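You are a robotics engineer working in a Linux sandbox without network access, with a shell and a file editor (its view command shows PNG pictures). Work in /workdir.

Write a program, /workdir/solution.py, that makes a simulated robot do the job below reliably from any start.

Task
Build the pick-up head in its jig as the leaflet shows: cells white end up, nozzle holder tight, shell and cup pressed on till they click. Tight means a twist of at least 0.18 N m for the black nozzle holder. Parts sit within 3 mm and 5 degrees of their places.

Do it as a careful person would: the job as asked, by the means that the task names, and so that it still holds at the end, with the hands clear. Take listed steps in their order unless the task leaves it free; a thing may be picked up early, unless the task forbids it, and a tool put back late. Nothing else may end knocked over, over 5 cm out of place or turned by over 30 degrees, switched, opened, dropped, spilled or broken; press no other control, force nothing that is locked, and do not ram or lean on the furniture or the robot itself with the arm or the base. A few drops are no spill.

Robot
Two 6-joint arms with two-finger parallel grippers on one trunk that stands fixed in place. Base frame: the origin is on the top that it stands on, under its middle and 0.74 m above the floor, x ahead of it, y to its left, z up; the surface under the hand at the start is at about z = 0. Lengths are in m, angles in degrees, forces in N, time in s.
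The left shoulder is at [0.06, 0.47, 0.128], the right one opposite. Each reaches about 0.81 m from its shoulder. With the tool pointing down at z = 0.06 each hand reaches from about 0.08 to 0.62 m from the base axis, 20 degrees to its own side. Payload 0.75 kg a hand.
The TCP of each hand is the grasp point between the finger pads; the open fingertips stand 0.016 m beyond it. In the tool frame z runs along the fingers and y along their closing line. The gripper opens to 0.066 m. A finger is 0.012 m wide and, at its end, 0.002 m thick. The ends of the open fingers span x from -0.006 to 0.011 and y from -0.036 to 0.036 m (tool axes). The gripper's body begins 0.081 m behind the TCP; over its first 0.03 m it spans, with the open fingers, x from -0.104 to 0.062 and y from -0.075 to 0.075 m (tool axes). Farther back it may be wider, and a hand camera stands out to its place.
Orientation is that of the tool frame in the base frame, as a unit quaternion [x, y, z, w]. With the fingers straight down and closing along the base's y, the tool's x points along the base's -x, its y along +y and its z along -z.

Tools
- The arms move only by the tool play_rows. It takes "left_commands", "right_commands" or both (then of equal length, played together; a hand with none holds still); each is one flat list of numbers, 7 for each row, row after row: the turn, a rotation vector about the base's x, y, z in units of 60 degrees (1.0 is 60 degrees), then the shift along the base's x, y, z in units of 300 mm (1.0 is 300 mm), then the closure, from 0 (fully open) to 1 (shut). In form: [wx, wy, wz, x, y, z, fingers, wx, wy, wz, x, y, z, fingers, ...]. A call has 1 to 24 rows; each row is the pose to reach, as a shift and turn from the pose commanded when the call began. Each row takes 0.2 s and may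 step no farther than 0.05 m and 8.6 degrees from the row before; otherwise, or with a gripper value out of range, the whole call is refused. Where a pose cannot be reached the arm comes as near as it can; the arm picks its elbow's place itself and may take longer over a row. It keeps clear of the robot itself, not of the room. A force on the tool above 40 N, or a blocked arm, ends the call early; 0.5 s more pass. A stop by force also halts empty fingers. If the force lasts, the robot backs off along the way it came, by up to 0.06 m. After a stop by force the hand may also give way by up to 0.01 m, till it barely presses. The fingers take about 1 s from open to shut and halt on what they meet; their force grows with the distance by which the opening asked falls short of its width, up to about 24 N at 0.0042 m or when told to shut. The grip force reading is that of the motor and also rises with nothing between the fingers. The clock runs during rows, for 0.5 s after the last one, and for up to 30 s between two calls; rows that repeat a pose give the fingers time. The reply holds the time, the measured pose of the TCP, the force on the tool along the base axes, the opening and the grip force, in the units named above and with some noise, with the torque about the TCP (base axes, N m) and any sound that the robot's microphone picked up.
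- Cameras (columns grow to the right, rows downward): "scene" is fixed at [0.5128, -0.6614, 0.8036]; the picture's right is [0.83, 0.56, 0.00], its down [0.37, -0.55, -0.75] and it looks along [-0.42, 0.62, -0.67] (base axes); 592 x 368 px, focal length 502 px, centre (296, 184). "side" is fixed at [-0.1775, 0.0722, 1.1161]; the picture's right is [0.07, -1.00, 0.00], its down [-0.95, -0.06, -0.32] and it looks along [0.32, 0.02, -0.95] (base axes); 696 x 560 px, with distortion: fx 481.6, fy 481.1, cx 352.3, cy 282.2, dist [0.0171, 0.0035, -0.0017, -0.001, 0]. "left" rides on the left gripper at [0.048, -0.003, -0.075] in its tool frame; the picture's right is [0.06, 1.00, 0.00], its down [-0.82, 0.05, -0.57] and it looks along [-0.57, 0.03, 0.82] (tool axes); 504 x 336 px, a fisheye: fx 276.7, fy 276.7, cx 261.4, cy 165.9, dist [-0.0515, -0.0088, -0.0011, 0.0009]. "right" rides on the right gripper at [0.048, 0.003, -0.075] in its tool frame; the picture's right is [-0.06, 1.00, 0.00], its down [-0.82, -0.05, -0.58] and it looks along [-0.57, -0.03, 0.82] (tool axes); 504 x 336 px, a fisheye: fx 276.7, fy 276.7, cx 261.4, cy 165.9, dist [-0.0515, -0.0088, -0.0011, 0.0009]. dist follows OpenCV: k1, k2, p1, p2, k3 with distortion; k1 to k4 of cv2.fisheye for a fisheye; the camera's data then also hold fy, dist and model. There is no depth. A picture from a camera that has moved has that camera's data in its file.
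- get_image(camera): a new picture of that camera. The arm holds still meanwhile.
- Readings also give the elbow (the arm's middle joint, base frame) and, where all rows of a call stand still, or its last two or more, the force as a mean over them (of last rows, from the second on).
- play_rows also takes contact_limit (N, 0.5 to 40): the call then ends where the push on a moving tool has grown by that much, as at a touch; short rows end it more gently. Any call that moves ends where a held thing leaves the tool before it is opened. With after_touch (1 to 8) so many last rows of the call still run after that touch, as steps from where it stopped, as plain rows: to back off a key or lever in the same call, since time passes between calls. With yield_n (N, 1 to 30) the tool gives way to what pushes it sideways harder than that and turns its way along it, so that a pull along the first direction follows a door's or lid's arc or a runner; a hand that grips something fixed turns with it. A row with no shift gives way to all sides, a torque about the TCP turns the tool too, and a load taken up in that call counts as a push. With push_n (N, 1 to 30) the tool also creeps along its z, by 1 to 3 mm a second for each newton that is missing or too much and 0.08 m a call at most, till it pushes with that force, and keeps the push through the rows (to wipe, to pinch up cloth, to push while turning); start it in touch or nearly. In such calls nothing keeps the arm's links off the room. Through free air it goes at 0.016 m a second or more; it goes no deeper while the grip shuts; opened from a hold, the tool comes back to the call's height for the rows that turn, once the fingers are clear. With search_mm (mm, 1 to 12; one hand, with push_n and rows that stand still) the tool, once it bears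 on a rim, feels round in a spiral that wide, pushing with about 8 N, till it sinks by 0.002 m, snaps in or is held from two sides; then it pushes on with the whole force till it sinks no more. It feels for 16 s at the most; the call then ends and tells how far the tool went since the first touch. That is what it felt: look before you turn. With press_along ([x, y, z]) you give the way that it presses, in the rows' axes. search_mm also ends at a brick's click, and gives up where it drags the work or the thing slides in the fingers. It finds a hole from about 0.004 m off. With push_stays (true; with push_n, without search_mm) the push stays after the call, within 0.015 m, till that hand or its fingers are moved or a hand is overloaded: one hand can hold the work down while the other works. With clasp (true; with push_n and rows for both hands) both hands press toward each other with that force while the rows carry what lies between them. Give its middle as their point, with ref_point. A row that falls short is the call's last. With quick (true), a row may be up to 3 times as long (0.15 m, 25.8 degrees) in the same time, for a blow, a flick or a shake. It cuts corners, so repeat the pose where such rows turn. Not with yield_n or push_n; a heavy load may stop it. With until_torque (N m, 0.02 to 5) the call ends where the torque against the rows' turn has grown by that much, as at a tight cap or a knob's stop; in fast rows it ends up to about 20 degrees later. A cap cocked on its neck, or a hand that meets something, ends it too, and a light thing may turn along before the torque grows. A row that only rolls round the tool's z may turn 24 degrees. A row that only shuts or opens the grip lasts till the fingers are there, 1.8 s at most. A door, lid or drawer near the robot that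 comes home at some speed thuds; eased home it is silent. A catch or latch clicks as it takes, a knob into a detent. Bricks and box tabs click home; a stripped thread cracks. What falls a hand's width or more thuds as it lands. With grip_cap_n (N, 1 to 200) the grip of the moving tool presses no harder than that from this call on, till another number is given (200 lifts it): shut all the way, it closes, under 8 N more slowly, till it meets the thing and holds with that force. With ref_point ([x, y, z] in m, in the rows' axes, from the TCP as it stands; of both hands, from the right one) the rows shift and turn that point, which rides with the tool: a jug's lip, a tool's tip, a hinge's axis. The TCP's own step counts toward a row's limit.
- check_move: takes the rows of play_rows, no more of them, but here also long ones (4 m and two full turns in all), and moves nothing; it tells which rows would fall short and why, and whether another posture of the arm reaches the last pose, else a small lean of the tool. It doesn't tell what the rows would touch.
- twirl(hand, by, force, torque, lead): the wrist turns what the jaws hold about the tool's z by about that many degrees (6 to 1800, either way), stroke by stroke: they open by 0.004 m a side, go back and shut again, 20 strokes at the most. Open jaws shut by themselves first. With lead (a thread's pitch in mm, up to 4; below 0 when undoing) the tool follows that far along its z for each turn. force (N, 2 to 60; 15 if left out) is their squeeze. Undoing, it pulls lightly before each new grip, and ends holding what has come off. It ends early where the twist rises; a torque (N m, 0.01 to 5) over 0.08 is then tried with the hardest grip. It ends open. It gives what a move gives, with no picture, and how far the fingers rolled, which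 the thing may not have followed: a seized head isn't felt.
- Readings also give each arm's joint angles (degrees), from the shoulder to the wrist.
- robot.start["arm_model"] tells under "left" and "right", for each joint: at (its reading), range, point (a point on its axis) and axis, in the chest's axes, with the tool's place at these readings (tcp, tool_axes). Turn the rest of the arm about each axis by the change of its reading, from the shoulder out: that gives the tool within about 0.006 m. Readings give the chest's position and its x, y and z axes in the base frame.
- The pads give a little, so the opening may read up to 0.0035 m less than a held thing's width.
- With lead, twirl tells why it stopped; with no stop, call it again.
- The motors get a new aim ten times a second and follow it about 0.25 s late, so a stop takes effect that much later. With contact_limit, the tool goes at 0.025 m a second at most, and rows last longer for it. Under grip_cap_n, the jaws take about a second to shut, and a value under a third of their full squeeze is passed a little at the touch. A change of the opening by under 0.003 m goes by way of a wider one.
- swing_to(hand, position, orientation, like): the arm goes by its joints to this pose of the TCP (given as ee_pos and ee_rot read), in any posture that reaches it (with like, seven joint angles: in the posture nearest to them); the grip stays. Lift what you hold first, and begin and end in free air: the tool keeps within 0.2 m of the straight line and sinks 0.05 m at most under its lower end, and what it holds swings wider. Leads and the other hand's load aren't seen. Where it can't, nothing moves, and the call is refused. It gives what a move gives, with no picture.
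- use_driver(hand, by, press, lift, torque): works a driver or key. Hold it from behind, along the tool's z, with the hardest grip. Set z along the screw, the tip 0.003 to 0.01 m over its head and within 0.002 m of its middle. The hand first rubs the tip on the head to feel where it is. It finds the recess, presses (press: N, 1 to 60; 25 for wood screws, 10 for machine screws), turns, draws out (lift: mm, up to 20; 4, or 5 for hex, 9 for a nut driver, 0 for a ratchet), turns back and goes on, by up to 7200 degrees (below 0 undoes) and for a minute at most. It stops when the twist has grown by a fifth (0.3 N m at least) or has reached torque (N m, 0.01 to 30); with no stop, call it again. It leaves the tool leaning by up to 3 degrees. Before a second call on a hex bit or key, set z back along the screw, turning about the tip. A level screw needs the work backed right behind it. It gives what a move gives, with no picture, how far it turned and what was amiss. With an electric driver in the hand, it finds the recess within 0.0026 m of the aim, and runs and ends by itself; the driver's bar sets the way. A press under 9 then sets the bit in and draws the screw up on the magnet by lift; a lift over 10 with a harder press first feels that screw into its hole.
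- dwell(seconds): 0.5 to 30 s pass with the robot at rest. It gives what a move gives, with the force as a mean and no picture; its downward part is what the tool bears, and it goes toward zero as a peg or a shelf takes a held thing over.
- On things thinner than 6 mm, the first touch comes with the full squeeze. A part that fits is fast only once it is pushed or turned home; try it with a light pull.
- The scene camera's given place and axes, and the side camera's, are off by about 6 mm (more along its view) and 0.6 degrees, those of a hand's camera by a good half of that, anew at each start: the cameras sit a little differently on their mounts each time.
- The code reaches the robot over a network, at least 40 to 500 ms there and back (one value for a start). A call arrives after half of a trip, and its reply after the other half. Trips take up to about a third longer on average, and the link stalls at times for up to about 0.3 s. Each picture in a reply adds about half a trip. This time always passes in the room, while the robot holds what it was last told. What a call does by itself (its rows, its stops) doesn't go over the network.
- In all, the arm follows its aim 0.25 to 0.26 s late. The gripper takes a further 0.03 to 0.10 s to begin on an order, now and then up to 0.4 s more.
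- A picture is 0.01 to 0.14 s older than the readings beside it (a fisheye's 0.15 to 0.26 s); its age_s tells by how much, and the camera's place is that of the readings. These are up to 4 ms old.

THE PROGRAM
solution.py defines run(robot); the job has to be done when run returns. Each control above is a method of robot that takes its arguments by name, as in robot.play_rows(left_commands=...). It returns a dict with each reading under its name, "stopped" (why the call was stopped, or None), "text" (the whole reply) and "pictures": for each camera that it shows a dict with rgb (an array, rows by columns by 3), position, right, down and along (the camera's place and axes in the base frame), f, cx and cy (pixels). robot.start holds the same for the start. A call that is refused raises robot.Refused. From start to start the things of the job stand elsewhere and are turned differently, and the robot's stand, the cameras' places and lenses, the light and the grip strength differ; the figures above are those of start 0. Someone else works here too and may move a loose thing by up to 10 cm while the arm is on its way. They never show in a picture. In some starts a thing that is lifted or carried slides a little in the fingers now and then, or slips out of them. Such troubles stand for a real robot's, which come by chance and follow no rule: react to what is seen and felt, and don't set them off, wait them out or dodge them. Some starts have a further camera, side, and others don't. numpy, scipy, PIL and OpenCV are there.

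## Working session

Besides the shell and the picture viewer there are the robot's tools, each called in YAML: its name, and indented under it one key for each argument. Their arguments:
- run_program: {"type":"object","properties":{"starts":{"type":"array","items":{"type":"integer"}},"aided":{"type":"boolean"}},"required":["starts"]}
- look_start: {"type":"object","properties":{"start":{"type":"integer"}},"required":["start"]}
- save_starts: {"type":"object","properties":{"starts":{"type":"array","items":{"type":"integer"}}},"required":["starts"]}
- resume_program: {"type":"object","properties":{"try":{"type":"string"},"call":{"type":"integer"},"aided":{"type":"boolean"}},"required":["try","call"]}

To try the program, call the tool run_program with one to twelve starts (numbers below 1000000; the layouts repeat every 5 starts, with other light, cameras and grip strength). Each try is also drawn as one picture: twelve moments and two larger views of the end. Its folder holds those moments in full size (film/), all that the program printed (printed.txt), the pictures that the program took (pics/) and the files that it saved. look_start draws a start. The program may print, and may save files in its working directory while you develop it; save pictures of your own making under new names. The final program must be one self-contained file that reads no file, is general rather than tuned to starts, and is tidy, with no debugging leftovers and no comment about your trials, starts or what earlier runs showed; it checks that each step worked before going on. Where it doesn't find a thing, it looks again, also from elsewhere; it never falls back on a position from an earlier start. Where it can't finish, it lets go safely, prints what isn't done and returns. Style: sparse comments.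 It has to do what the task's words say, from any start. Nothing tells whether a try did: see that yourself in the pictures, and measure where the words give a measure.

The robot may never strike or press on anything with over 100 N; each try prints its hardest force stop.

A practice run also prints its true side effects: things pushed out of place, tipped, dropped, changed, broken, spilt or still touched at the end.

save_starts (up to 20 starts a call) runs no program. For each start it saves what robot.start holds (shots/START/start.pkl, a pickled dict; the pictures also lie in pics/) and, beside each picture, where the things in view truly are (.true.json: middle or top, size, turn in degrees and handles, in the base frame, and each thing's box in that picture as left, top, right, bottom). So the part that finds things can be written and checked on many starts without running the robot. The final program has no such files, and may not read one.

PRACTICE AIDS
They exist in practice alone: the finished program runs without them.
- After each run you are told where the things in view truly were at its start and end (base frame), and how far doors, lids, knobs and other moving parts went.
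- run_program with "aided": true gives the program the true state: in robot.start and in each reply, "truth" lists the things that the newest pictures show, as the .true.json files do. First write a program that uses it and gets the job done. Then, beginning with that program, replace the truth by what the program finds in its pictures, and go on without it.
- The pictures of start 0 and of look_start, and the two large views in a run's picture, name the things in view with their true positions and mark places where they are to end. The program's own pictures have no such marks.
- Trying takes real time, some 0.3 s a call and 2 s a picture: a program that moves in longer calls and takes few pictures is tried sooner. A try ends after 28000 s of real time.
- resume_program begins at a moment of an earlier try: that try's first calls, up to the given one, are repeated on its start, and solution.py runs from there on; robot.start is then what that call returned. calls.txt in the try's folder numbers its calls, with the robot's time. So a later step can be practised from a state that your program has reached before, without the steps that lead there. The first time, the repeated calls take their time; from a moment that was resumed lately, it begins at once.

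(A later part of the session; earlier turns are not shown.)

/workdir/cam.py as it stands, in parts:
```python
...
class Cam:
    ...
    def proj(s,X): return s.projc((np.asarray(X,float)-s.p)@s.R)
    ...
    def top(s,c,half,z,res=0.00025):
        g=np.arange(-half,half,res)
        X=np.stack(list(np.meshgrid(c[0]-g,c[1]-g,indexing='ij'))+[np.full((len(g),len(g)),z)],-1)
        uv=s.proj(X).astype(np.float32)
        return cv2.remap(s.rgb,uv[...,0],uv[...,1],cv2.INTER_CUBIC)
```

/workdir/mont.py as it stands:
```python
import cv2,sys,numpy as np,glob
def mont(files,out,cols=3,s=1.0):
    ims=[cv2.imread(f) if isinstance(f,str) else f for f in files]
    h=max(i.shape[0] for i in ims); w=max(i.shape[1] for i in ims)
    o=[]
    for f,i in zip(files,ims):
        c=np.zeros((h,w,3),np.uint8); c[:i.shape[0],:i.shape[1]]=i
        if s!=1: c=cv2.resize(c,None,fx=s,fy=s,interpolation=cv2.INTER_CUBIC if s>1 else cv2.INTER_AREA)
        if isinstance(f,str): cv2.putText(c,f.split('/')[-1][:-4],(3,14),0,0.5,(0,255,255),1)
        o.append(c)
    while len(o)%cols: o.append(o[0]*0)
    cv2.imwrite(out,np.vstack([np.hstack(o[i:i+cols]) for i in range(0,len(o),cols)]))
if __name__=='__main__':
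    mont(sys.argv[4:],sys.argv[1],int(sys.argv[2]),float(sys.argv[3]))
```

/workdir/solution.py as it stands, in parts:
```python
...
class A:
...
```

View /workdir/v/a.png

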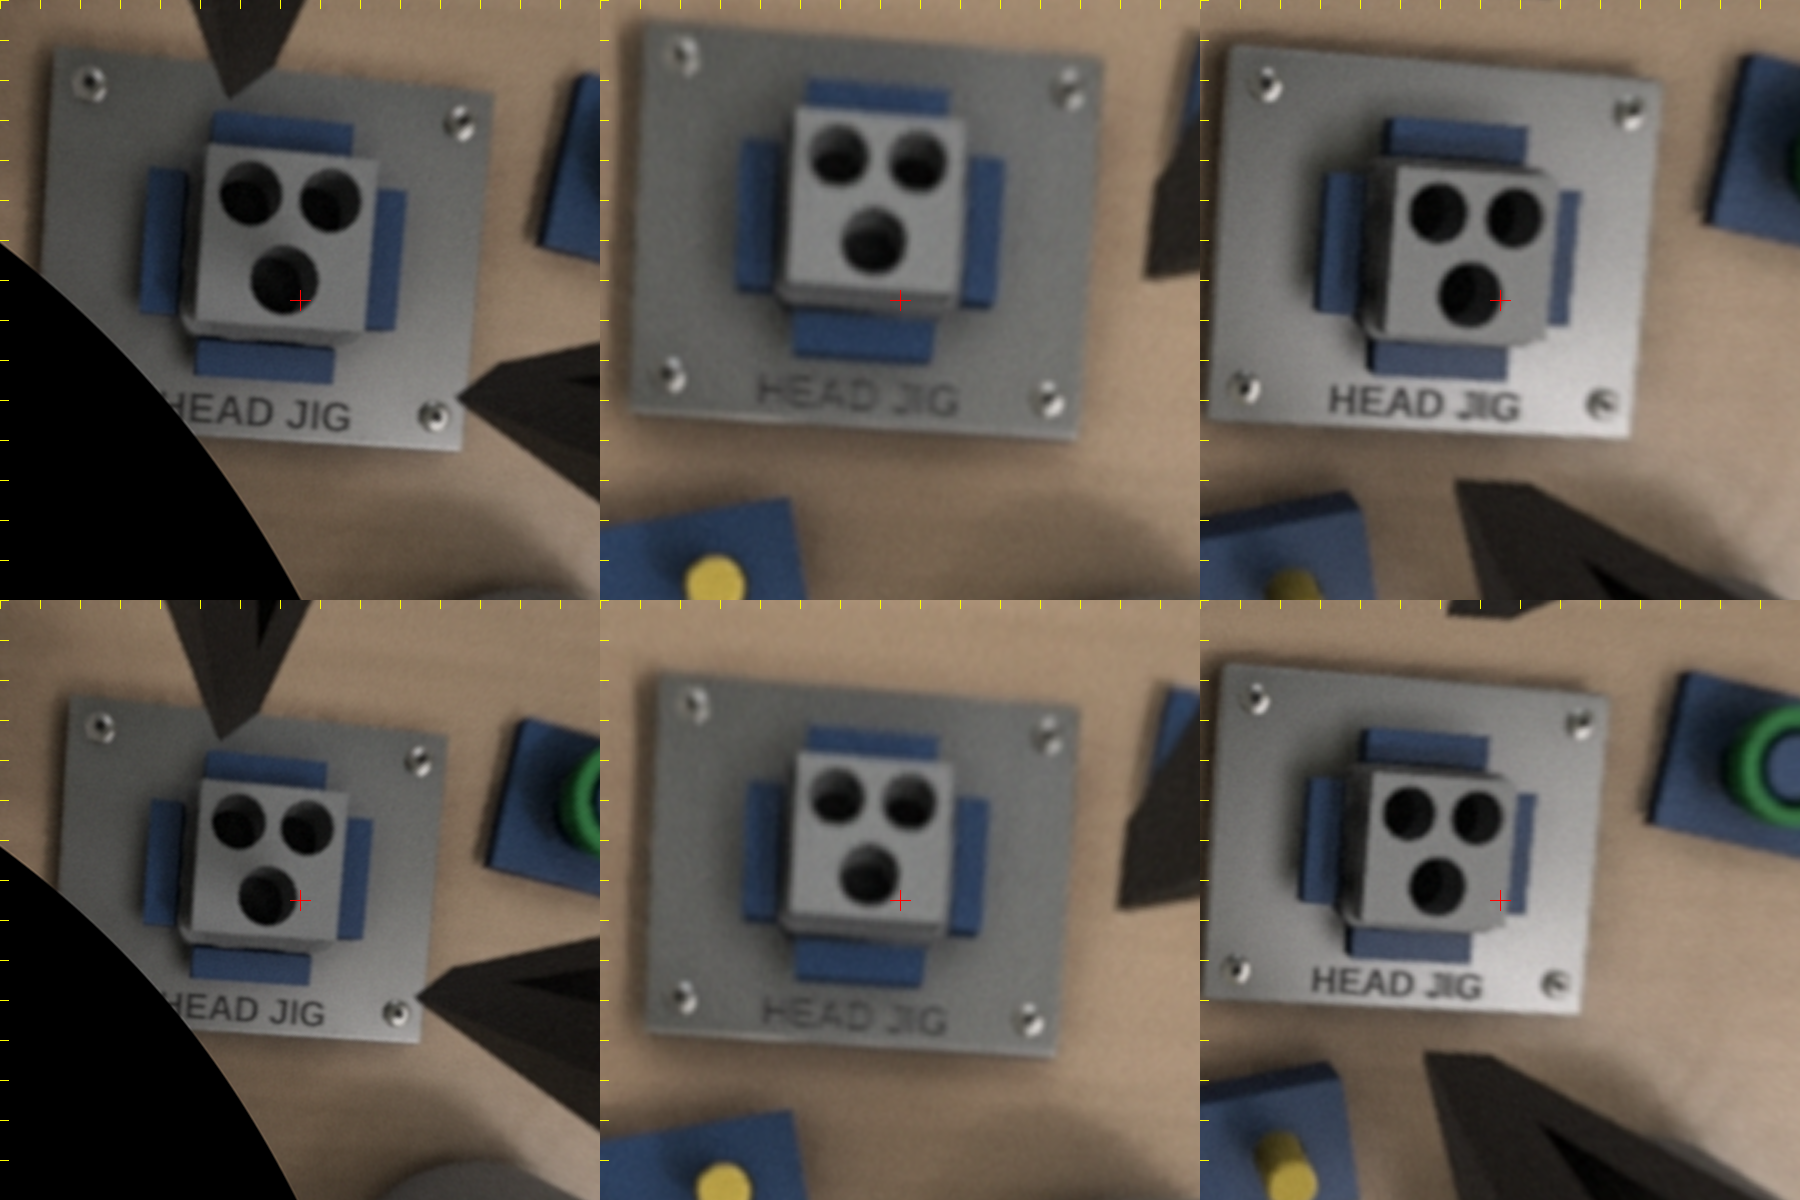

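```bash
cd /workdir; cat > jigba.py <<'E'
# offline: bundle adjustment of jig geometry and camera poses
from cam import *; import pickle,sys
from scipy.optimize import least_squares
from scipy.ndimage import map_coordinates, gaussian_filter
from scipy.sparse import lil_matrix
G0=dict(px=48,py=55,pz=8,bi=23.5,bo=31.5,bl=17,bz=16,t=20.3,tz=27,cx=9.5,cy=9.5,cr=7.4,ux=-9.5,ur=8.4,ox=0)
def seg(a,b,n):
    t=np.linspace(0.06,0.94,n)[:,None]; return np.array(a)*(1-t)+np.array(b)*t
def model(g):
    P=[];N=[];K=[]
    def add(X,n,k): P.append(X);N.append(np.broadcast_to(n,X.shape));K.extend([k]*len(X))
    def rect(x0,x1,y0,y1,z,k,n):
        add(seg([x0,y0,z],[x0,y1,z],n),[-1,0,0],k); add(seg([x1,y0,z],[x1,y1,z],n),[1,0,0],k)
        add(seg([x0,y0,z],[x1,y0,z],n),[0,-1,0],k); add(seg([x0,y1,z],[x1,y1,z],n),[0,1,0],k)
    rect(-g['px']+g['ox'],g['px']+g['ox'],-g['py'],g['py'],g['pz'],0,24)
    for a in range(4):
        R=Rot.from_euler('z',90*a,degrees=True).as_matrix()
        for z,k in((g['bz'],1),(g['pz'],4)):
            add(seg([g['bo'],-g['bl'],z],[g['bo'],g['bl'],z],10)@R.T,R@[1,0,0],k)
            for s in(-1,1): add(seg([g['bi']+1.5,s*g['bl'],z],[g['bo']-.5,s*g['bl'],z],3)@R.T,R@[0,s,0],k)
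        add(seg([g['t'],-16,g['tz']],[g['t'],16,g['tz']],10)@R.T,R@[1,0,0],3)
    a=np.linspace(0,2*np.pi,24,endpoint=False); u=np.stack([np.cos(a),np.sin(a),0*a],1)
    for x,y,r in((g['cx'],g['cy'],g['cr']),(g['cx'],-g['cy'],g['cr']),(g['ux'],0,g['ur'])):
        add(u*r+[x,y,g['tz']],u,2)
    return np.vstack(P)/1000,np.vstack(N).astype(float),np.array(K)
def boxhit(c,X,lo,hi):
    d=X-c; t0=(lo-c)/d; t1=(hi-c)/d
    a=np.minimum(t0,t1).max(1); b=np.maximum(t0,t1).min(1); return (a<b)&(a<0.995)
def pose(c,x): 
    return c.p0+x[:3], Rot.from_rotvec(x[3:]).as_matrix()@c.R0
def measure(c,g,w):
    X,N,K=model(g); uv=c.proj(X); n=c.proj(X+N*1e-4)-uv
    T=np.cross(N,[0,0,1]); t=c.proj(X+T*1e-4)-uv; t/=np.linalg.norm(t,axis=1)[:,None]
    m=np.stack([-t[:,1],t[:,0]],1); m*=np.sign((m*n).sum(1))[:,None]
    facing=((c.p-X)*N).sum(1)>0
    ok=np.where(K==4,((c.p-X)*N).sum(1)>0.02,np.where(K==2,True,~facing))
    ok&=~(boxhit(c.p,X,np.array([-.024,-.024,0]),np.array([.024,.024,.023]))&(K!=2)&(K!=3))
    ok&=~(boxhit(c.p,X,np.array([-.022,-.022,0]),np.array([.022,.022,.028]))&(K!=2)&(K!=3))
    s=np.arange(-w-1,w+1.01,.25); Q=uv[:,None]+s[None,:,None]*m[:,None]
    ok&=(Q.min((1,2))>1)&(Q[...,0].max(1)<502)&(Q[...,1].max(1)<334)
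    ok&=map_coordinates(c.mask,[Q[...,1],Q[...,0]],order=0).max(1)==0
    I=np.stack([map_coordinates(c.im[...,i],[Q[...,1],Q[...,0]],order=1) for i in range(3)],-1)
    D=I[:,4:]-I[:,:-4]; s=s[2:-2]
    W=np.array([[1,0,-1],[1,0,-1],[.33,.33,.33],[-.33,-.33,-.33],[1,0,-1]])[K]
    r=(D*W[:,None]).sum(-1); i=r.argmax(1); ok&=(i>0)&(i<r.shape[1]-1); i=i.clip(1,r.shape[1]-2); j=np.arange(len(i))
    a,b,d=r[j,i-1],r[j,i],r[j,i+1]; off=s[i]+.25*.5*(a-d)/np.minimum(a-2*b+d,-1e-6)
    ok&=b>3
    return ok,uv+off[:,None]*m,m
def prep(pic,J,mask):
    c=Cam(pic); c.p0=c.p-J; c.R0=c.R.copy(); c.p=c.p0.copy(); c.im=gaussian_filter(c.rgb.astype(float),(.7,.7,0)); c.mask=mask; return c
def init(c):
    # three dark holes
    im=c.top([0,0],.06,.027,.0005).astype(float).mean(2)
    best=None
    for yaw in range(-10,11,2):
        t=np.zeros((100,100),np.float32)+1; R=Rot.from_euler('z',yaw,degrees=True).as_matrix()[:2,:2]
        for x,y,r in((9.5,9.5,7.4),(9.5,-9.5,7.4),(-9.5,0,8.4)):
            p=R@[x,y]; cv2.circle(t,(int(50-2*p[1]),int(50-2*p[0])),int(2*r),0,-1)
        r=cv2.matchTemplate(im.astype(np.float32),t[10:90,10:90],cv2.TM_CCOEFF_NORMED); _,v,_,l=cv2.minMaxLoc(r)
        if best is None or v>best[0]: best=v,yaw,np.array([.06-(l[1]+40)*.0005,.06-(l[0]+40)*.0005,0])
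    R=Rot.from_euler('z',-best[1],degrees=True)
    return np.r_[R.apply(c.p0-best[2])-c.p0,R.as_rotvec()]
def fit1(c,g,x,ws=(7,5,3,2,2)):
    X=model(g)[0]
    for w in ws:
        c.p,c.R=pose(c,x); ok,q,m=measure(c,g,w)
        def f(x):
            c.p,c.R=pose(c,x); return ((c.proj(X[ok])-q[ok])*m[ok]).sum(1)
        r=least_squares(f,x,loss='cauchy',f_scale=w/5,x_scale=[.001]*3+[.01]*3); x=r.x
    c.p,c.R=pose(c,x); return x,r.fun
def fmask(L):
    m=np.percentile([l['pic']['rgb'].mean(2) for l in L],90,axis=0)<70
    return cv2.dilate(m.astype(np.uint8),np.ones((5,5)))
if __name__=='__main__':
  cs=[];xs=[]
  for run in ('004_start0','004_start5'):
    L=pickle.load(open(f'runs/{run}/log.pkl','rb')); mask=fmask(L[:36]); mask[250:]=1
    for l in L:
        c=prep(l['pic'],np.array([.14,.09,0]),mask); c.read=l['read']; c.run=run; x,r=fit1(c,G0,init(c)); cs.append(c); xs.append(x)
  g=dict(G0); free=[k for k in g if k not in('tz','cy')]
  for it in range(3):
    M=[measure(c,g,2) for c in cs]
    def f(v):
        gg=dict(g); gg.update(zip(free,v[:len(free)])); X=model(gg)[0]; o=[]
        for i,(c,(ok,q,m)) in enumerate(zip(cs,M)):
            c.p,c.R=pose(c,v[len(free)+6*i:][:6]); o.append(((c.proj(X[ok])-q[ok])*m[ok]).sum(1))
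        return np.concatenate(o)
    S=lil_matrix((sum(m[0].sum() for m in M),len(free)+6*len(cs))); k=0; S[:,:len(free)]=1
    for i,m in enumerate(M): S[k:k+m[0].sum(),len(free)+6*i:len(free)+6*i+6]=1; k+=m[0].sum()
    r=least_squares(f,np.r_[[g[k] for k in free],np.ravel(xs)],jac_sparsity=S,loss='cauchy',f_scale=.3,x_scale='jac',max_nfev=30)
    f(r.x); g.update(zip(free,r.x)); xs=r.x[len(free):].reshape(-1,6); print({k:round(float(v),2) for k,v in g.items()},np.median(abs(r.fun)))
  out=[]
  for c,x in zip(cs,xs):
    print(c.run,np.round(x[:3]*1000,1),np.round(np.degrees(x[3:]),2),c.read['left_joint angles'])
    out.append(dict(run=c.run,p=c.p+[.14,.09,0],R=c.R,p0=c.p0+[.14,.09,0],R0=c.R0,read=c.read))
  pickle.dump(out,open('ba.pkl','wb'))
  from mont import mont
  o=[]
  for c in [cs[i] for i in (2,16,20,26,50,70)]:
    ok,q,m=measure(c,g,2); im=cv2.resize(c.rgb[:200,130:430,::-1],None,fx=3,fy=3,interpolation=cv2.INTER_CUBIC)
    for p in c.proj(model(g)[0][ok]): cv2.circle(im,tuple(np.round((p-[130,0])*3+1).astype(int)),1,(0,0,255),-1)
    o.append(im)
  mont(o,'v/a.png',2)
E
time python3 jigba.py
```

```text
{'px': 48.05, 'py': 55.28, 'pz': 8.25, 'bi': 2.26, 'bo': 31.61, 'bl': 17.05, 'bz': 15.88, 't': 19.51, 'tz': 27.0, 'cx': 9.36, 'cy': 9.5, 'cr': 7.06, 'ux': -9.32, 'ur': 7.72, 'ox': -0.25} 0.4036435850126001
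{'px': 48.14, 'py': 55.33, 'pz': 8.23, 'bi': -238.45, 'bo': 31.73, 'bl': 17.06, 'bz': 15.25, 't': 19.42, 'tz': 27.0, 'cx': 9.24, 'cy': 9.5, 'cr': 7.06, 'ux': -9.42, 'ur': 7.68, 'ox': -0.4} 0.37916984903572415
{'px': 48.21, 'py': 55.4, 'pz': 8.21, 'bi': -83142.71, 'bo': 31.79, 'bl': 17.87, 'bz': 15.13, 't': 19.4, 'tz': 27.0, 'cx': 9.2, 'cy': 9.5, 'cr': 7.07, 'ux': -9.51, 'ur': 7.71, 'ox': -0.48} 0.3621240538975939
004_start0 [-12.1  -8.6   3.8] [-0.97  1.15  4.77] [82.2, 9.8, 0.0, 103.9, -0.1, 66.8, 25.2]
004_start0 [-6.7 -9.2  8.3] [-1.07  2.88  3.97] [75.6, 0.4, 0.0, 110.3, 6.6, 64.4, 21.5]
004_start0 [-8.5 -7.1  9. ] [-0.7   2.82  4.87] [77.1, 13.2, 0.0, 104.0, 0.2, 63.2, 24.2]
004_start0 [-12.1  -8.    4.6] [-0.96  1.39  4.48] [81.1, 11.4, 0.0, 102.9, -2.3, 68.1, 22.7]
004_start0 [-6.6 -6.3  6.2] [-2.09  3.27  3.65] [75.6, 3.7, 0.0, 110.0, -0.2, 67.0, 18.0]
004_start0 [-13.2 -12.8  -1.7] [-1.08  0.69  4.47] [79.2, 3.7, 0.0, 103.2, 3.9, 74.7, 21.0]
004_start0 [-13.9 -14.5   1.8] [-0.37  0.94  4.49] [81.2, 3.3, 0.0, 101.1, -0.1, 77.1, 50.6]
004_start0 [-11.6 -12.6   4.7] [-0.28  1.02  4.8 ] [80.9, 8.2, 0.0, 99.6, 3.9, 79.2, 46.6]
004_start0 [-15.5 -12.8  -1.3] [-0.99  0.47  4.71] [81.4, 3.7, 0.0, 101.2, -0.3, 76.0, 43.6]
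004_start0 [ -9.8 -15.1  10.3] [0.92 1.52 5.27] [76.7, 7.2, 0.0, 105.2, 10.6, 69.5, 33.6]
004_start0 [ -9.1 -11.3   9.4] [-0.3   2.6   5.21] [82.2, 7.4, 0.0, 107.2, -0.4, 65.0, 50.4]
004_start0 [-8.3 -9.   6.7] [-0.7   2.48  4.13] [79.7, 13.8, 0.0, 99.7, -4.0, 72.7, 54.3]
004_start0 [-8.3 -2.6 -3.2] [-2.44  1.26  3.35] [86.3, 6.6, 0.0, 96.0, -0.7, 79.5, 85.0]
004_start0 [-10.3  13.8  -1.4] [-5.65  1.12  1.14] [85.0, 7.7, 0.0, 93.0, 1.9, 84.4, 94.3]
004_start0 [-8.  15.3  4.4] [-6.92  2.42  1.02] [83.3, 4.4, 0.0, 101.9, -0.6, 75.1, 82.0]
004_start0 [-13.6  12.1  -3.3] [-5.18  0.61  1.04] [85.9, 14.5, 0.0, 84.3, -6.0, 89.1, 90.5]
004_start0 [-14.4  -9.3  -5.5] [-1.52  0.1   3.73] [84.0, 2.7, 0.0, 99.1, -1.1, 79.4, 77.3]
004_start0 [-10.9  -2.5  -3.9] [-2.63  0.45  3.45] [81.5, 11.9, 0.0, 90.3, 1.6, 86.0, 76.2]
004_start0 [-6.6 -7.   2.8] [-1.56  3.42  3.19] [75.3, 4.8, 0.0, 101.6, 0.4, 74.6, -24.1]
004_start0 [ -4.5 -12.8   3.7] [-0.98  3.43  3.24] [69.9, -2.2, 0.0, 109.7, 8.1, 74.0, -31.9]
004_start0 [-8.  -5.   3.3] [-2.21  3.    3.56] [73.5, 4.3, 0.0, 107.6, 0.8, 68.8, -20.1]
004_start0 [-6.2 -7.5  2.1] [-1.65  3.61  3.23] [78.2, 1.9, 0.0, 102.6, -0.6, 78.2, -16.9]
004_start0 [-4.7 -7.2  4.8] [-1.52  4.08  3.39] [78.9, 2.5, 0.0, 106.3, 0.0, 71.1, -5.3]
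004_start0 [-8.2 -6.4  1.5] [-2.54  2.75  3.5 ] [74.2, -4.2, 0.0, 107.6, 6.4, 75.2, -14.6]
004_start0 [-10.3  -4.7   0.6] [-2.64  2.6   3.21] [74.2, -2.9, 0.0, 106.8, 0.7, 77.0, -47.6]
004_start0 [-4.9 -5.9  3.5] [-0.32  4.45  3.  ] [81.7, 16.6, 0.0, 100.0, -6.3, 68.8, -29.0]
004_start0 [-7.8 -3.7  3.7] [-1.63  3.04  3.37] [75.3, 14.4, 0.0, 101.0, 0.3, 66.2, -36.1]
004_start0 [-8.  -5.8  2. ] [-1.77  3.54  2.83] [76.0, 6.0, 0.0, 105.3, -9.0, 70.6, -41.7]
004_start0 [-8.5 -6.4  3.2] [-1.83  2.96  3.6 ] [75.5, 1.8, 0.0, 109.5, 0.2, 70.1, -37.1]
004_start0 [-12.   -7.4   7.3] [-1.43  1.61  3.18] [69.1, -1.8, 0.0, 107.2, 2.1, 70.6, -58.0]
004_start0 [-11.  -11.5  15. ] [0.76 2.84 4.51] [81.4, 5.8, 0.0, 109.1, -0.3, 65.3, 28.6]
004_start0 [-6.5 -7.3  5. ] [-1.46  3.05  3.63] [75.9, 10.3, 0.0, 100.7, 1.0, 77.7, 9.0]
004_start0 [-7.8 -5.3  6.9] [-1.68  2.94  3.84] [75.5, 10.3, 0.0, 106.3, 0.3, 63.8, 15.8]
004_start0 [ -8.9 -17.5  10.3] [0.69 2.84 4.41] [78.3, -1.9, 0.0, 105.4, 4.3, 75.8, 22.6]
004_start0 [-6.4 -9.5  6. ] [-0.91  3.3   3.58] [77.7, 5.2, 0.0, 102.6, 0.2, 72.8, 19.3]
004_start0 [-11.2 -11.6   7.8] [0.63 0.94 4.17] [77.4, 16.6, 0.0, 96.0, 5.4, 76.6, 20.2]
004_start0 [ -7.8 -12.2   7.7] [0.35 3.04 4.01] [78.1, 8.7, 0.0, 99.2, 0.1, 73.1, 18.2]
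004_start0 [-8.2 -5.3  7.3] [-1.55  2.86  4.09] [78.0, 11.6, 0.0, 105.9, 0.0, 62.1, 18.1]
004_start0 [-8.3 -5.2  7.2] [-1.58  2.8   4.11] [77.2, 11.9, 0.0, 105.9, 0.0, 62.1, 17.1]
004_start0 [-11.3  -7.9   9.3] [-0.22  1.64  4.35] [78.0, 12.0, 0.0, 106.0, 0.0, 62.1, 17.8]
004_start0 [-11.   -8.4   9. ] [-0.14  1.77  4.49] [79.0, 12.0, 0.0, 106.1, 0.0, 62.0, 18.9]
004_start0 [-8.7 -5.7  7.6] [-1.38  2.63  4.26] [78.2, 12.0, 0.0, 106.1, 0.0, 62.1, 18.2]
004_start0 [-9.  -5.2  7.8] [-1.62  2.5   4.37] [78.1, 11.6, 0.0, 107.3, 0.0, 61.8, 18.0]
004_start0 [-10.6  -7.7   8.8] [-0.44  1.91  4.46] [78.0, 11.8, 0.0, 106.5, 0.0, 61.8, 17.9]
004_start0 [-9.  -6.2  7.4] [-1.12  2.41  4.13] [78.2, 13.1, 0.0, 104.4, 0.0, 62.7, 18.1]
004_start0 [-9.  -5.3  8. ] [-1.37  2.46  4.22] [78.2, 13.1, 0.0, 105.6, 0.0, 62.2, 18.1]
004_start0 [-10.   -8.    9.2] [-0.35  2.16  4.47] [78.2, 12.4, 0.0, 105.6, 0.0, 63.3, 18.0]
004_start0 [-8.4 -5.7  7.8] [-1.25  2.65  4.24] [78.2, 12.3, 0.0, 105.6, 0.0, 62.3, 18.1]
004_start0 [-9.6 -6.1  8.2] [-1.1   2.25  4.35] [78.1, 12.6, 0.0, 106.2, 0.0, 60.8, 18.0]
004_start0 [-9.5 -6.   8.1] [-1.18  2.3   4.31] [78.2, 12.6, 0.0, 106.3, 0.0, 61.8, 18.0]
004_start5 [-11.9 -10.4   1.1] [-0.51  1.88  4.39] [82.4, 9.6, 0.0, 103.9, -0.3, 67.4, 25.5]
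004_start5 [ -9.3 -12.3   6.9] [-0.44  3.17  4.23] [76.2, -0.2, 0.0, 110.5, 5.9, 64.9, 22.3]
004_start5 [-10.3  -8.3   5.2] [-0.41  2.75  4.24] [77.5, 13.1, 0.0, 103.9, -0.2, 63.6, 24.6]
004_start5 [-12.3  -9.6   1.3] [-0.57  1.98  4.37] [81.1, 11.2, 0.0, 102.8, -2.5, 68.4, 23.0]
004_start5 [-9.4 -7.7  2.9] [-1.66  3.13  3.57] [75.7, 3.9, 0.0, 109.8, -0.5, 67.4, 18.1]
004_start5 [ -9.9 -15.6   8.8] [0.97 3.25 3.85] [79.4, 4.1, 0.0, 102.9, 3.4, 74.7, 21.4]
004_start5 [ -9.2 -15.9   3.6] [0.11 2.97 4.05] [81.4, 3.7, 0.0, 100.8, -0.5, 77.4, 51.3]
004_start5 [ -8.3 -16.3   4. ] [0.56 2.89 4.54] [81.0, 8.6, 0.0, 99.0, 3.7, 79.8, 46.6]
004_start5 [-11.7 -15.9   2.3] [0.24 2.32 4.  ] [81.4, 3.8, 0.0, 101.0, -0.4, 76.4, 43.4]
004_start5 [-11.4 -16.6   5.9] [0.96 1.66 4.87] [77.0, 7.3, 0.0, 105.2, 10.5, 69.3, 33.6]
004_start5 [ -9.6 -11.8   4.4] [-0.6   2.69  4.78] [82.2, 7.7, 0.0, 107.2, -0.2, 65.1, 50.1]
004_start5 [ -8.2 -10.8   3.2] [-0.64  3.01  4.12] [79.5, 13.9, 0.0, 99.5, -4.2, 73.1, 54.4]
004_start5 [ -5.5 -24.3   3.4] [1.55 3.3  5.4 ] [86.0, 6.8, 0.0, 95.7, -0.6, 79.7, 84.5]
004_start5 [-8.6 10.4 -3.1] [-5.68  1.93  1.03] [84.8, 8.0, 0.0, 92.7, 2.1, 84.7, 94.0]
004_start5 [-6.2 14.8  2.5] [-7.41  3.33  0.24] [83.2, 4.3, 0.0, 102.1, -0.6, 75.1, 81.7]
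004_start5 [-11.8  11.9  -6. ] [-5.66  1.37  0.45] [86.1, 14.8, 0.0, 84.2, -6.0, 89.2, 90.7]
004_start5 [ -8.2 -19.3   2.3] [0.42 2.84 4.43] [83.8, 3.0, 0.0, 99.1, -0.8, 79.3, 76.7]
004_start5 [-9.5 -1.9 -7. ] [-3.29  1.18  2.98] [81.5, 12.1, 0.0, 90.3, 1.5, 85.9, 75.8]
004_start5 [-8.6 -6.  -0. ] [-1.26  3.18  2.79] [75.6, 5.1, 0.0, 101.1, -0.1, 75.0, -23.6]
004_start5 [-8.1 -7.8  0.4] [-1.48  2.98  3.06] [70.0, -1.8, 0.0, 109.1, 8.0, 74.2, -31.6]
004_start5 [-8.9 -5.6  1. ] [-1.47  3.08  2.97] [73.7, 4.5, 0.0, 107.4, 0.5, 68.6, -19.7]
004_start5 [-9.  -7.9  0.6] [-0.88  3.28  3.  ] [78.4, 2.1, 0.0, 102.9, -1.0, 77.7, -16.6]
004_start5 [-8.8 -7.3  2.5] [-1.12  3.24  3.13] [78.9, 2.4, 0.0, 106.5, -0.4, 70.8, -4.7]
004_start5 [-9.7 -8.8  0.9] [-1.44  2.9   3.17] [73.6, -4.3, 0.0, 107.9, 6.5, 75.0, -15.2]
004_start5 [-10.7  -6.3  -1. ] [-1.43  2.54  2.86] [74.2, -3.0, 0.0, 106.9, 0.8, 76.7, -47.8]
004_start5 [-4.7 -4.3 -0.2] [-0.01  4.78  2.51] [81.9, 16.3, 0.0, 99.8, -6.4, 69.1, -29.2]
004_start5 [-9.1 -1.   0.1] [-1.82  2.96  3.57] [75.5, 14.2, 0.0, 101.4, 0.1, 65.4, -35.6]
004_start5 [-8.2 -4.3 -0.9] [-1.26  3.32  2.63] [76.1, 5.7, 0.0, 105.8, -8.9, 70.6, -41.8]
004_start5 [-6.1 -3.9 -0.3] [-1.8   3.71  2.78] [75.2, 1.1, 0.0, 110.4, 0.3, 69.4, -37.5]
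004_start5 [-8.6 -3.5  1. ] [-2.1   2.43  2.36] [68.7, -2.2, 0.0, 108.0, 2.2, 69.9, -58.6]
004_start5 [-13.1 -12.3   8.3] [0.56 2.44 4.3 ] [81.2, 5.8, 0.0, 109.0, -0.3, 65.4, 28.1]
004_start5 [-9.9 -8.   1.9] [-1.12  2.68  3.58] [75.7, 10.4, 0.0, 100.8, 0.8, 77.7, 8.7]
004_start5 [-9.9 -6.6  4. ] [-1.38  2.91  4.12] [75.6, 10.4, 0.0, 106.5, 0.0, 63.4, 15.6]
004_start5 [ -8.8 -15.2   4.5] [-0.03  3.37  3.91] [78.7, -1.6, 0.0, 105.4, 3.9, 75.7, 23.0]
004_start5 [-9.  -9.9  2.3] [-0.65  3.34  3.19] [77.6, 5.4, 0.0, 102.7, -0.2, 72.5, 19.2]
004_start5 [-11.9 -12.4   4.5] [0.93 1.6  3.83] [77.4, 16.7, 0.0, 96.1, 5.0, 76.6, 20.4]
004_start5 [-10.6 -10.4   3.1] [-0.26  2.78  3.33] [78.0, 9.0, 0.0, 98.8, -0.2, 73.3, 18.3]
004_start5 [-9.8 -7.1  4.3] [-0.86  2.84  3.7 ] [78.1, 11.8, 0.0, 105.4, -0.3, 62.6, 18.4]
004_start5 [-9.9 -6.4  4.2] [-1.2   2.87  4.11] [77.1, 12.2, 0.0, 105.4, -0.3, 62.5, 17.3]
004_start5 [-10.4  -6.9   4.1] [-1.01  2.75  4.15] [78.0, 12.2, 0.0, 105.5, -0.3, 62.5, 18.1]
004_start5 [-11.7  -8.    4.4] [-0.44  2.08  4.05] [79.2, 12.2, 0.0, 105.7, -0.3, 62.4, 19.3]
004_start5 [-10.8  -7.6   4.5] [-0.6   2.39  3.91] [78.4, 12.2, 0.0, 105.7, -0.3, 62.4, 18.5]
004_start5 [-10.5  -6.8   4.4] [-0.99  2.54  3.92] [78.2, 11.8, 0.0, 107.2, -0.3, 61.9, 18.3]
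004_start5 [-11.2  -7.7   4.7] [-0.6   2.38  3.98] [78.2, 11.8, 0.0, 106.4, -0.3, 62.1, 18.3]
004_start5 [-11.   -8.    4.7] [-0.39  2.36  3.91] [78.3, 13.2, 0.0, 104.4, -0.3, 62.8, 18.4]
004_start5 [-10.5  -7.    4.4] [-0.73  2.43  3.8 ] [78.3, 13.2, 0.0, 105.3, -0.3, 62.6, 18.4]
004_start5 [-10.9  -7.4   4.7] [-0.62  2.42  3.93] [78.3, 12.4, 0.0, 105.3, -0.3, 63.5, 18.4]
004_start5 [-10.6  -6.6   4.4] [-1.14  2.71  4.24] [78.3, 12.3, 0.0, 105.4, -0.3, 62.4, 18.4]
004_start5 [-11.   -7.6   4.6] [-0.51  2.33  3.85] [78.2, 12.6, 0.0, 106.1, -0.4, 61.0, 18.4]
004_start5 [-10.3  -6.5   4.5] [-1.02  2.6   3.96] [78.3, 12.7, 0.0, 106.1, -0.4, 62.1, 18.4]
real	0m33.333s
user	0m39.963s
sys	0m1.423s
```

View /workdir/v/a.png

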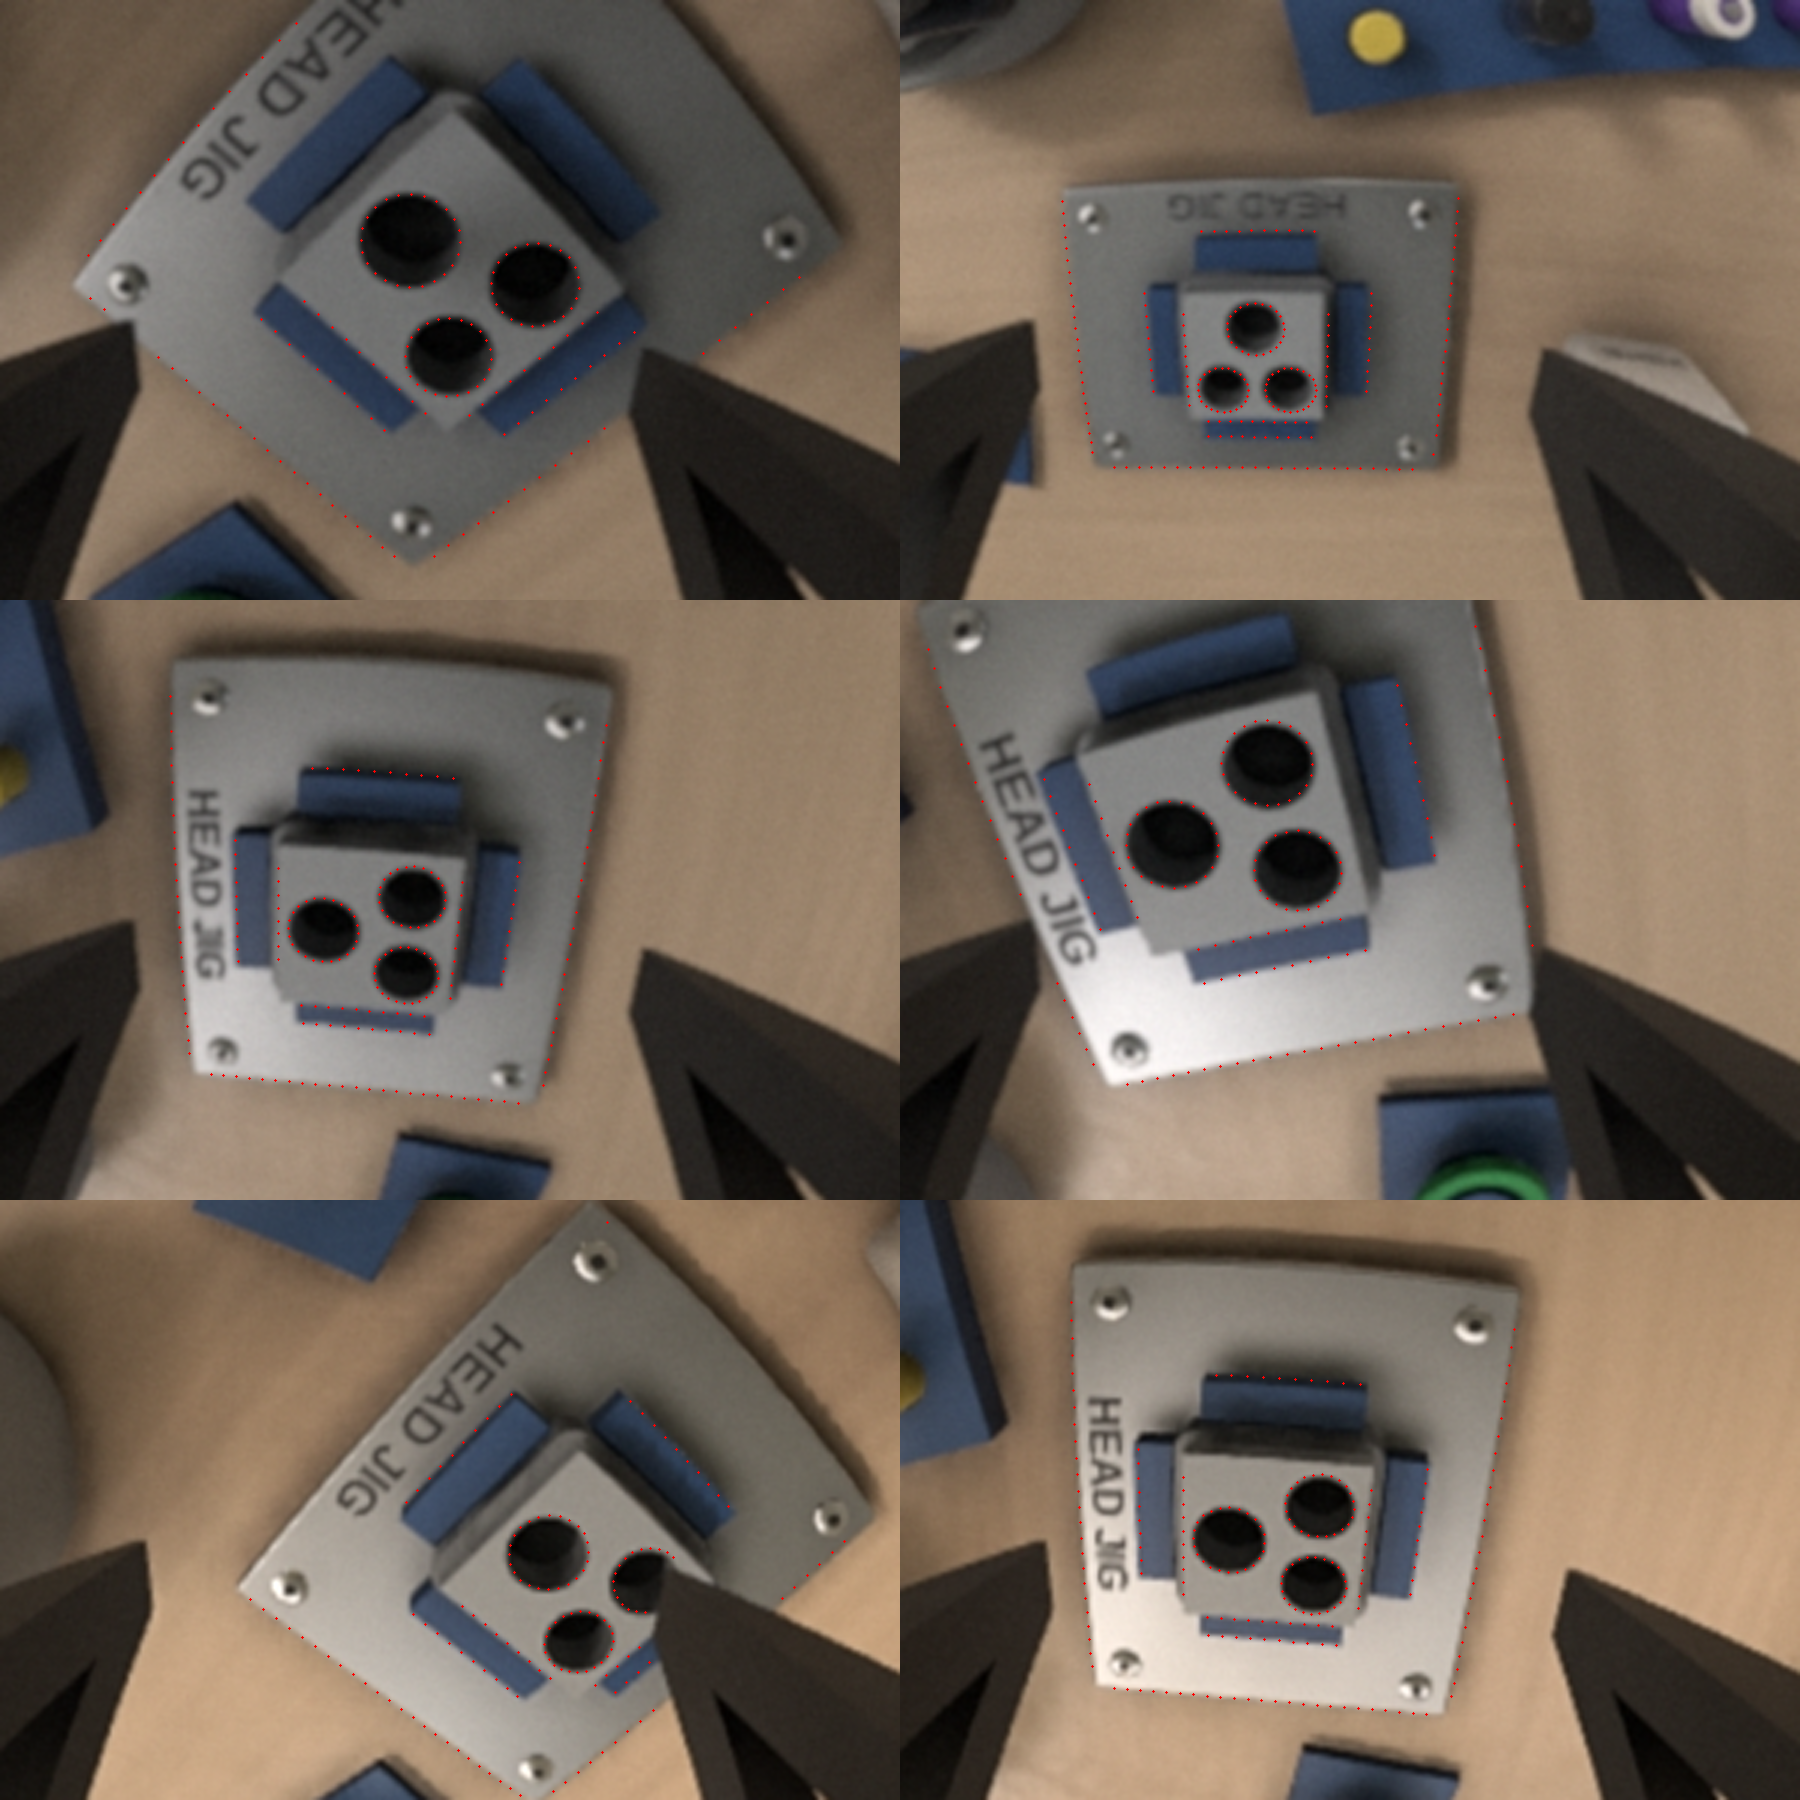

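```bash
cd /workdir; cat > kin.py <<'E'
import numpy as np
from scipy.spatial.transform import Rotation as Rot
def rot(w):
    a=np.linalg.norm(w)
    if a<1e-12: return np.eye(3)
    x,y,z=np.asarray(w)/a; K=np.array([[0,-z,y],[z,0,-x],[-y,x,0]])
    return np.eye(3)+np.sin(a)*K+(1-np.cos(a))*K@K
def logr(R): return Rot.from_matrix(R).as_rotvec()
class Chain:
    def __init__(s,start,hand):
        m=start['arm_model'][hand]; c=np.array(start['chest position']); s.use=[0,1,3,4,5,6]
        s.q0=np.radians(m['at'])[s.use]; s.P=np.array(m['point'])[s.use]+c; A=np.array(m['axis'])[s.use]; s.A=A/np.linalg.norm(A,axis=1)[:,None]
        s.p=np.array(m['tcp'])+c; s.R=Rot.from_matrix(np.array(m['tool_axes']).T).as_matrix(); s.lim=np.radians(m['range'])[s.use]
    def fk(s,q):
        R=np.eye(3); t=np.zeros(3); P=[];A=[]
        for d,p,a in zip(q-s.q0,s.P,s.A):
            P.append(R@p+t); A.append(R@a); r=rot(a*d); t=t+R@(p-r@p); R=R@r
        p=R@s.p+t; A=np.array(A)
        return p,R@s.R,np.vstack([np.cross(A,p-np.array(P)).T,A.T])
    def ik(s,p,R,q):
        for _ in range(40):
            p1,R1,J=s.fk(q); e=np.r_[p-p1,logr(R@R1.T)]
            if abs(e).max()<1e-6: break
            d=np.linalg.solve(J.T@J+1e-5*np.eye(6),J.T@e); q=np.clip(q+d*min(1,.4/abs(d).max()),*s.lim.T)
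        return q,abs(e).max()<1e-3
E
python3 -c "
from kin import *; import pickle
st=pickle.load(open('shots/0/start.pkl','rb')); C=Chain(st,'left')
L=pickle.load(open('runs/004_start0/log.pkl','rb'))
for l in L[:36:3]:
    r=l['read']; q=np.radians(r['left_joint angles'])[C.use]; p,R,J=C.fk(q)
    Rr=Rot.from_quat(r['left_ee_rot']).as_matrix(); pic=l['pic']; Rc=np.array([pic['right'],pic['down'],pic['along']]).T
    print(np.round((p-r['left_ee_pos'])*1e3,1),np.round(np.degrees(logr(R@Rr.T)),2),np.round(Rr.T@(pic['position']-r['left_ee_pos'])*1e3,1),np.round(np.degrees(logr(Rr.T@Rc)),2))
for s in range(10):
  st=pickle.load(open(f'shots/{s}/start.pkl','rb'))
  for h in('left','right'):
    pic=st['pictures'][h];Rr=Rot.from_quat(st[h+'_ee_rot']).as_matrix();Rc=np.array([pic['right'],pic['down'],pic['along']]).T
    print(s,h,np.round(Rr.T@(pic['position']-st[h+'_ee_pos'])*1e3,1),np.round(np.degrees(logr(Rr.T@Rc)),2),st['chest position'],st['arm_model'][h]['point'][1],pic['cx'],pic['dist'])
"
python3 -c "
import pickle,cv2,numpy as np
from mont import mont
o=[]
for s in range(12):
  st=pickle.load(open(f'shots/{s}/start.pkl','rb')); o.append(st['pictures']['left']['rgb'][:,:,::-1])
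mont(o,'v/a.png',4,.9)
"
```

```text
[ 0.3  0.1 -0. ] [-0.04 -0.03 -0.01] [ 47.6  -2.1 -73.1] [-28.14 -26.62  83.56]
[ 0.4 -0.1  0.3] [-0.03  0.02 -0.02] [ 47.5  -2.  -73.4] [-28.06 -26.57  83.59]
[ 0.2 -0.1 -0.3] [0.02 0.01 0.06] [ 47.4  -2.3 -73.3] [-28.05 -26.54  83.54]
[ 0.  0. -0.] [ 0.02 -0.05  0.  ] [ 47.4  -2.3 -73.4] [-28.08 -26.56  83.55]
[-0.1  0.1 -0.4] [ 0.19 -0.   -0.01] [ 47.2  -3.1 -73.5] [-28.02 -26.46  83.63]
[-0.  -0.1 -0.1] [0.04 0.07 0.01] [ 47.2  -3.1 -73.3] [-28.   -26.43  83.5 ]
[ 0.1  0.2 -0. ] [ 0.04 -0.03 -0.07] [ 48.1  -2.1 -73.5] [-28.15 -26.49  83.67]
[-0.1 -0.3  0.6] [-0.12  0.03 -0.08] [ 48.1  -1.7 -73.6] [-28.2  -26.57  83.63]
[-0.1  0.1 -0. ] [ 0.12 -0.02  0.01] [ 48.3  -2.4 -73.5] [-28.09 -26.44  83.67]
[ 0.4 -0.2 -0.1] [ 0.03 -0.09  0.12] [ 48.2  -2.6 -73.2] [-28.17 -26.35  83.61]
[-0.   0.1  0.1] [-0.06 -0.01  0.  ] [ 47.7  -1.8 -73.6] [-28.16 -26.6   83.6 ]
[ 0.1 -0.   0.1] [-0.02 -0.01  0.05] [ 47.5  -2.3 -73.4] [-28.09 -26.6   83.6 ]
0 left [ 47.5  -3.  -73.3] [-27.97 -26.51  83.55] [-0.0, -0.0, 0.128] [0.06, 0.47, 0.0] 261.4 [-0.0515 -0.0088 -0.0011  0.0009]
0 right [ 48.1   2.6 -75. ] [-26.77 -28.61  90.19] [-0.0, -0.0, 0.128] [0.06, -0.47, 0.0] 261.4 [-0.0515 -0.0088 -0.0011  0.0009]
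1 left [ 47.2  -2.4 -73.2] [-28.12 -26.47  83.63] [0.0001, -0.0001, 0.1279] [0.06, 0.47, 0.0] 261.4 [-0.0515 -0.0088 -0.0011  0.0009]
1 right [ 47.9   2.8 -75.2] [-26.9  -28.45  90.19] [0.0001, -0.0001, 0.1279] [0.06, -0.47, 0.0] 261.4 [-0.0515 -0.0088 -0.0011  0.0009]
2 left [ 47.5  -3.1 -73.6] [-28.11 -26.48  83.62] [-0.0001, -0.0001, 0.1281] [0.06, 0.47, 0.0] 261.4 [-0.0515 -0.0088 -0.0011  0.0009]
2 right [ 48.1   2.9 -74.9] [-26.99 -28.58  90.21] [-0.0001, -0.0001, 0.1281] [0.06, -0.47, 0.0] 261.4 [-0.0515 -0.0088 -0.0011  0.0009]
3 left [ 47.1  -2.4 -73.4] [-27.94 -26.64  83.58] [0.0001, 0.0002, 0.128] [0.06, 0.47, 0.0] 261.4 [-0.0515 -0.0088 -0.0011  0.0009]
3 right [ 48.1   2.5 -75. ] [-26.83 -28.67  90.17] [0.0001, 0.0002, 0.128] [0.06, -0.47, 0.0] 261.4 [-0.0515 -0.0088 -0.0011  0.0009]
4 left [ 47.5  -3.  -73.5] [-28.1  -26.52  83.57] [0.0001, -0.0001, 0.1281] [0.06, 0.47, 0.0] 261.4 [-0.0515 -0.0088 -0.0011  0.0009]
4 right [ 48.4   3.  -75.1] [-26.94 -28.49  90.14] [0.0001, -0.0001, 0.1281] [0.06, -0.47, 0.0] 261.4 [-0.0515 -0.0088 -0.0011  0.0009]
5 left [ 48.4  -2.8 -73.7] [-28.12 -26.46  83.57] [-0.0, -0.0002, 0.1281] [0.06, 0.47, 0.0] 261.4 [-0.0515 -0.0088 -0.0011  0.0009]
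5 right [ 47.9   3.  -74.8] [-26.94 -28.63  90.11] [-0.0, -0.0002, 0.1281] [0.06, -0.47, 0.0] 261.4 [-0.0515 -0.0088 -0.0011  0.0009]
6 left [ 48.   -2.4 -73.1] [-28.05 -26.45  83.61] [-0.0001, 0.0001, 0.1281] [0.06, 0.47, 0.0] 261.4 [-0.0515 -0.0088 -0.0011  0.0009]
6 right [ 47.7   2.8 -75.3] [-26.86 -28.46  90.18] [-0.0001, 0.0001, 0.1281] [0.06, -0.47, 0.0] 261.4 [-0.0515 -0.0088 -0.0011  0.0009]
7 left [ 48.6  -3.4 -73.6] [-28.01 -26.38  83.6 ] [-0.0002, -0.0001, 0.1281] [0.06, 0.47, 0.0] 261.4 [-0.0515 -0.0088 -0.0011  0.0009]
7 right [ 47.4   2.8 -74.5] [-26.8  -28.47  90.31] [-0.0002, -0.0001, 0.1281] [0.06, -0.47, 0.0] 261.4 [-0.0515 -0.0088 -0.0011  0.0009]
8 left [ 48.7  -3.  -73.5] [-28.07 -26.47  83.58] [0.0001, 0.0, 0.1281] [0.06, 0.47, 0.0] 261.4 [-0.0515 -0.0088 -0.0011  0.0009]
8 right [ 47.9   2.7 -74.8] [-26.83 -28.49  90.17] [0.0001, 0.0, 0.1281] [0.06, -0.47, 0.0] 261.4 [-0.0515 -0.0088 -0.0011  0.0009]
9 left [ 47.4  -3.  -73.4] [-28.05 -26.49  83.57] [-0.0, 0.0002, 0.1279] [0.06, 0.47, 0.0] 261.4 [-0.0515 -0.0088 -0.0011  0.0009]
9 right [ 48.1   2.9 -75.1] [-26.81 -28.52  90.23] [-0.0, 0.0002, 0.1279] [0.06, -0.47, 0.0] 261.4 [-0.0515 -0.0088 -0.0011  0.0009]
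```

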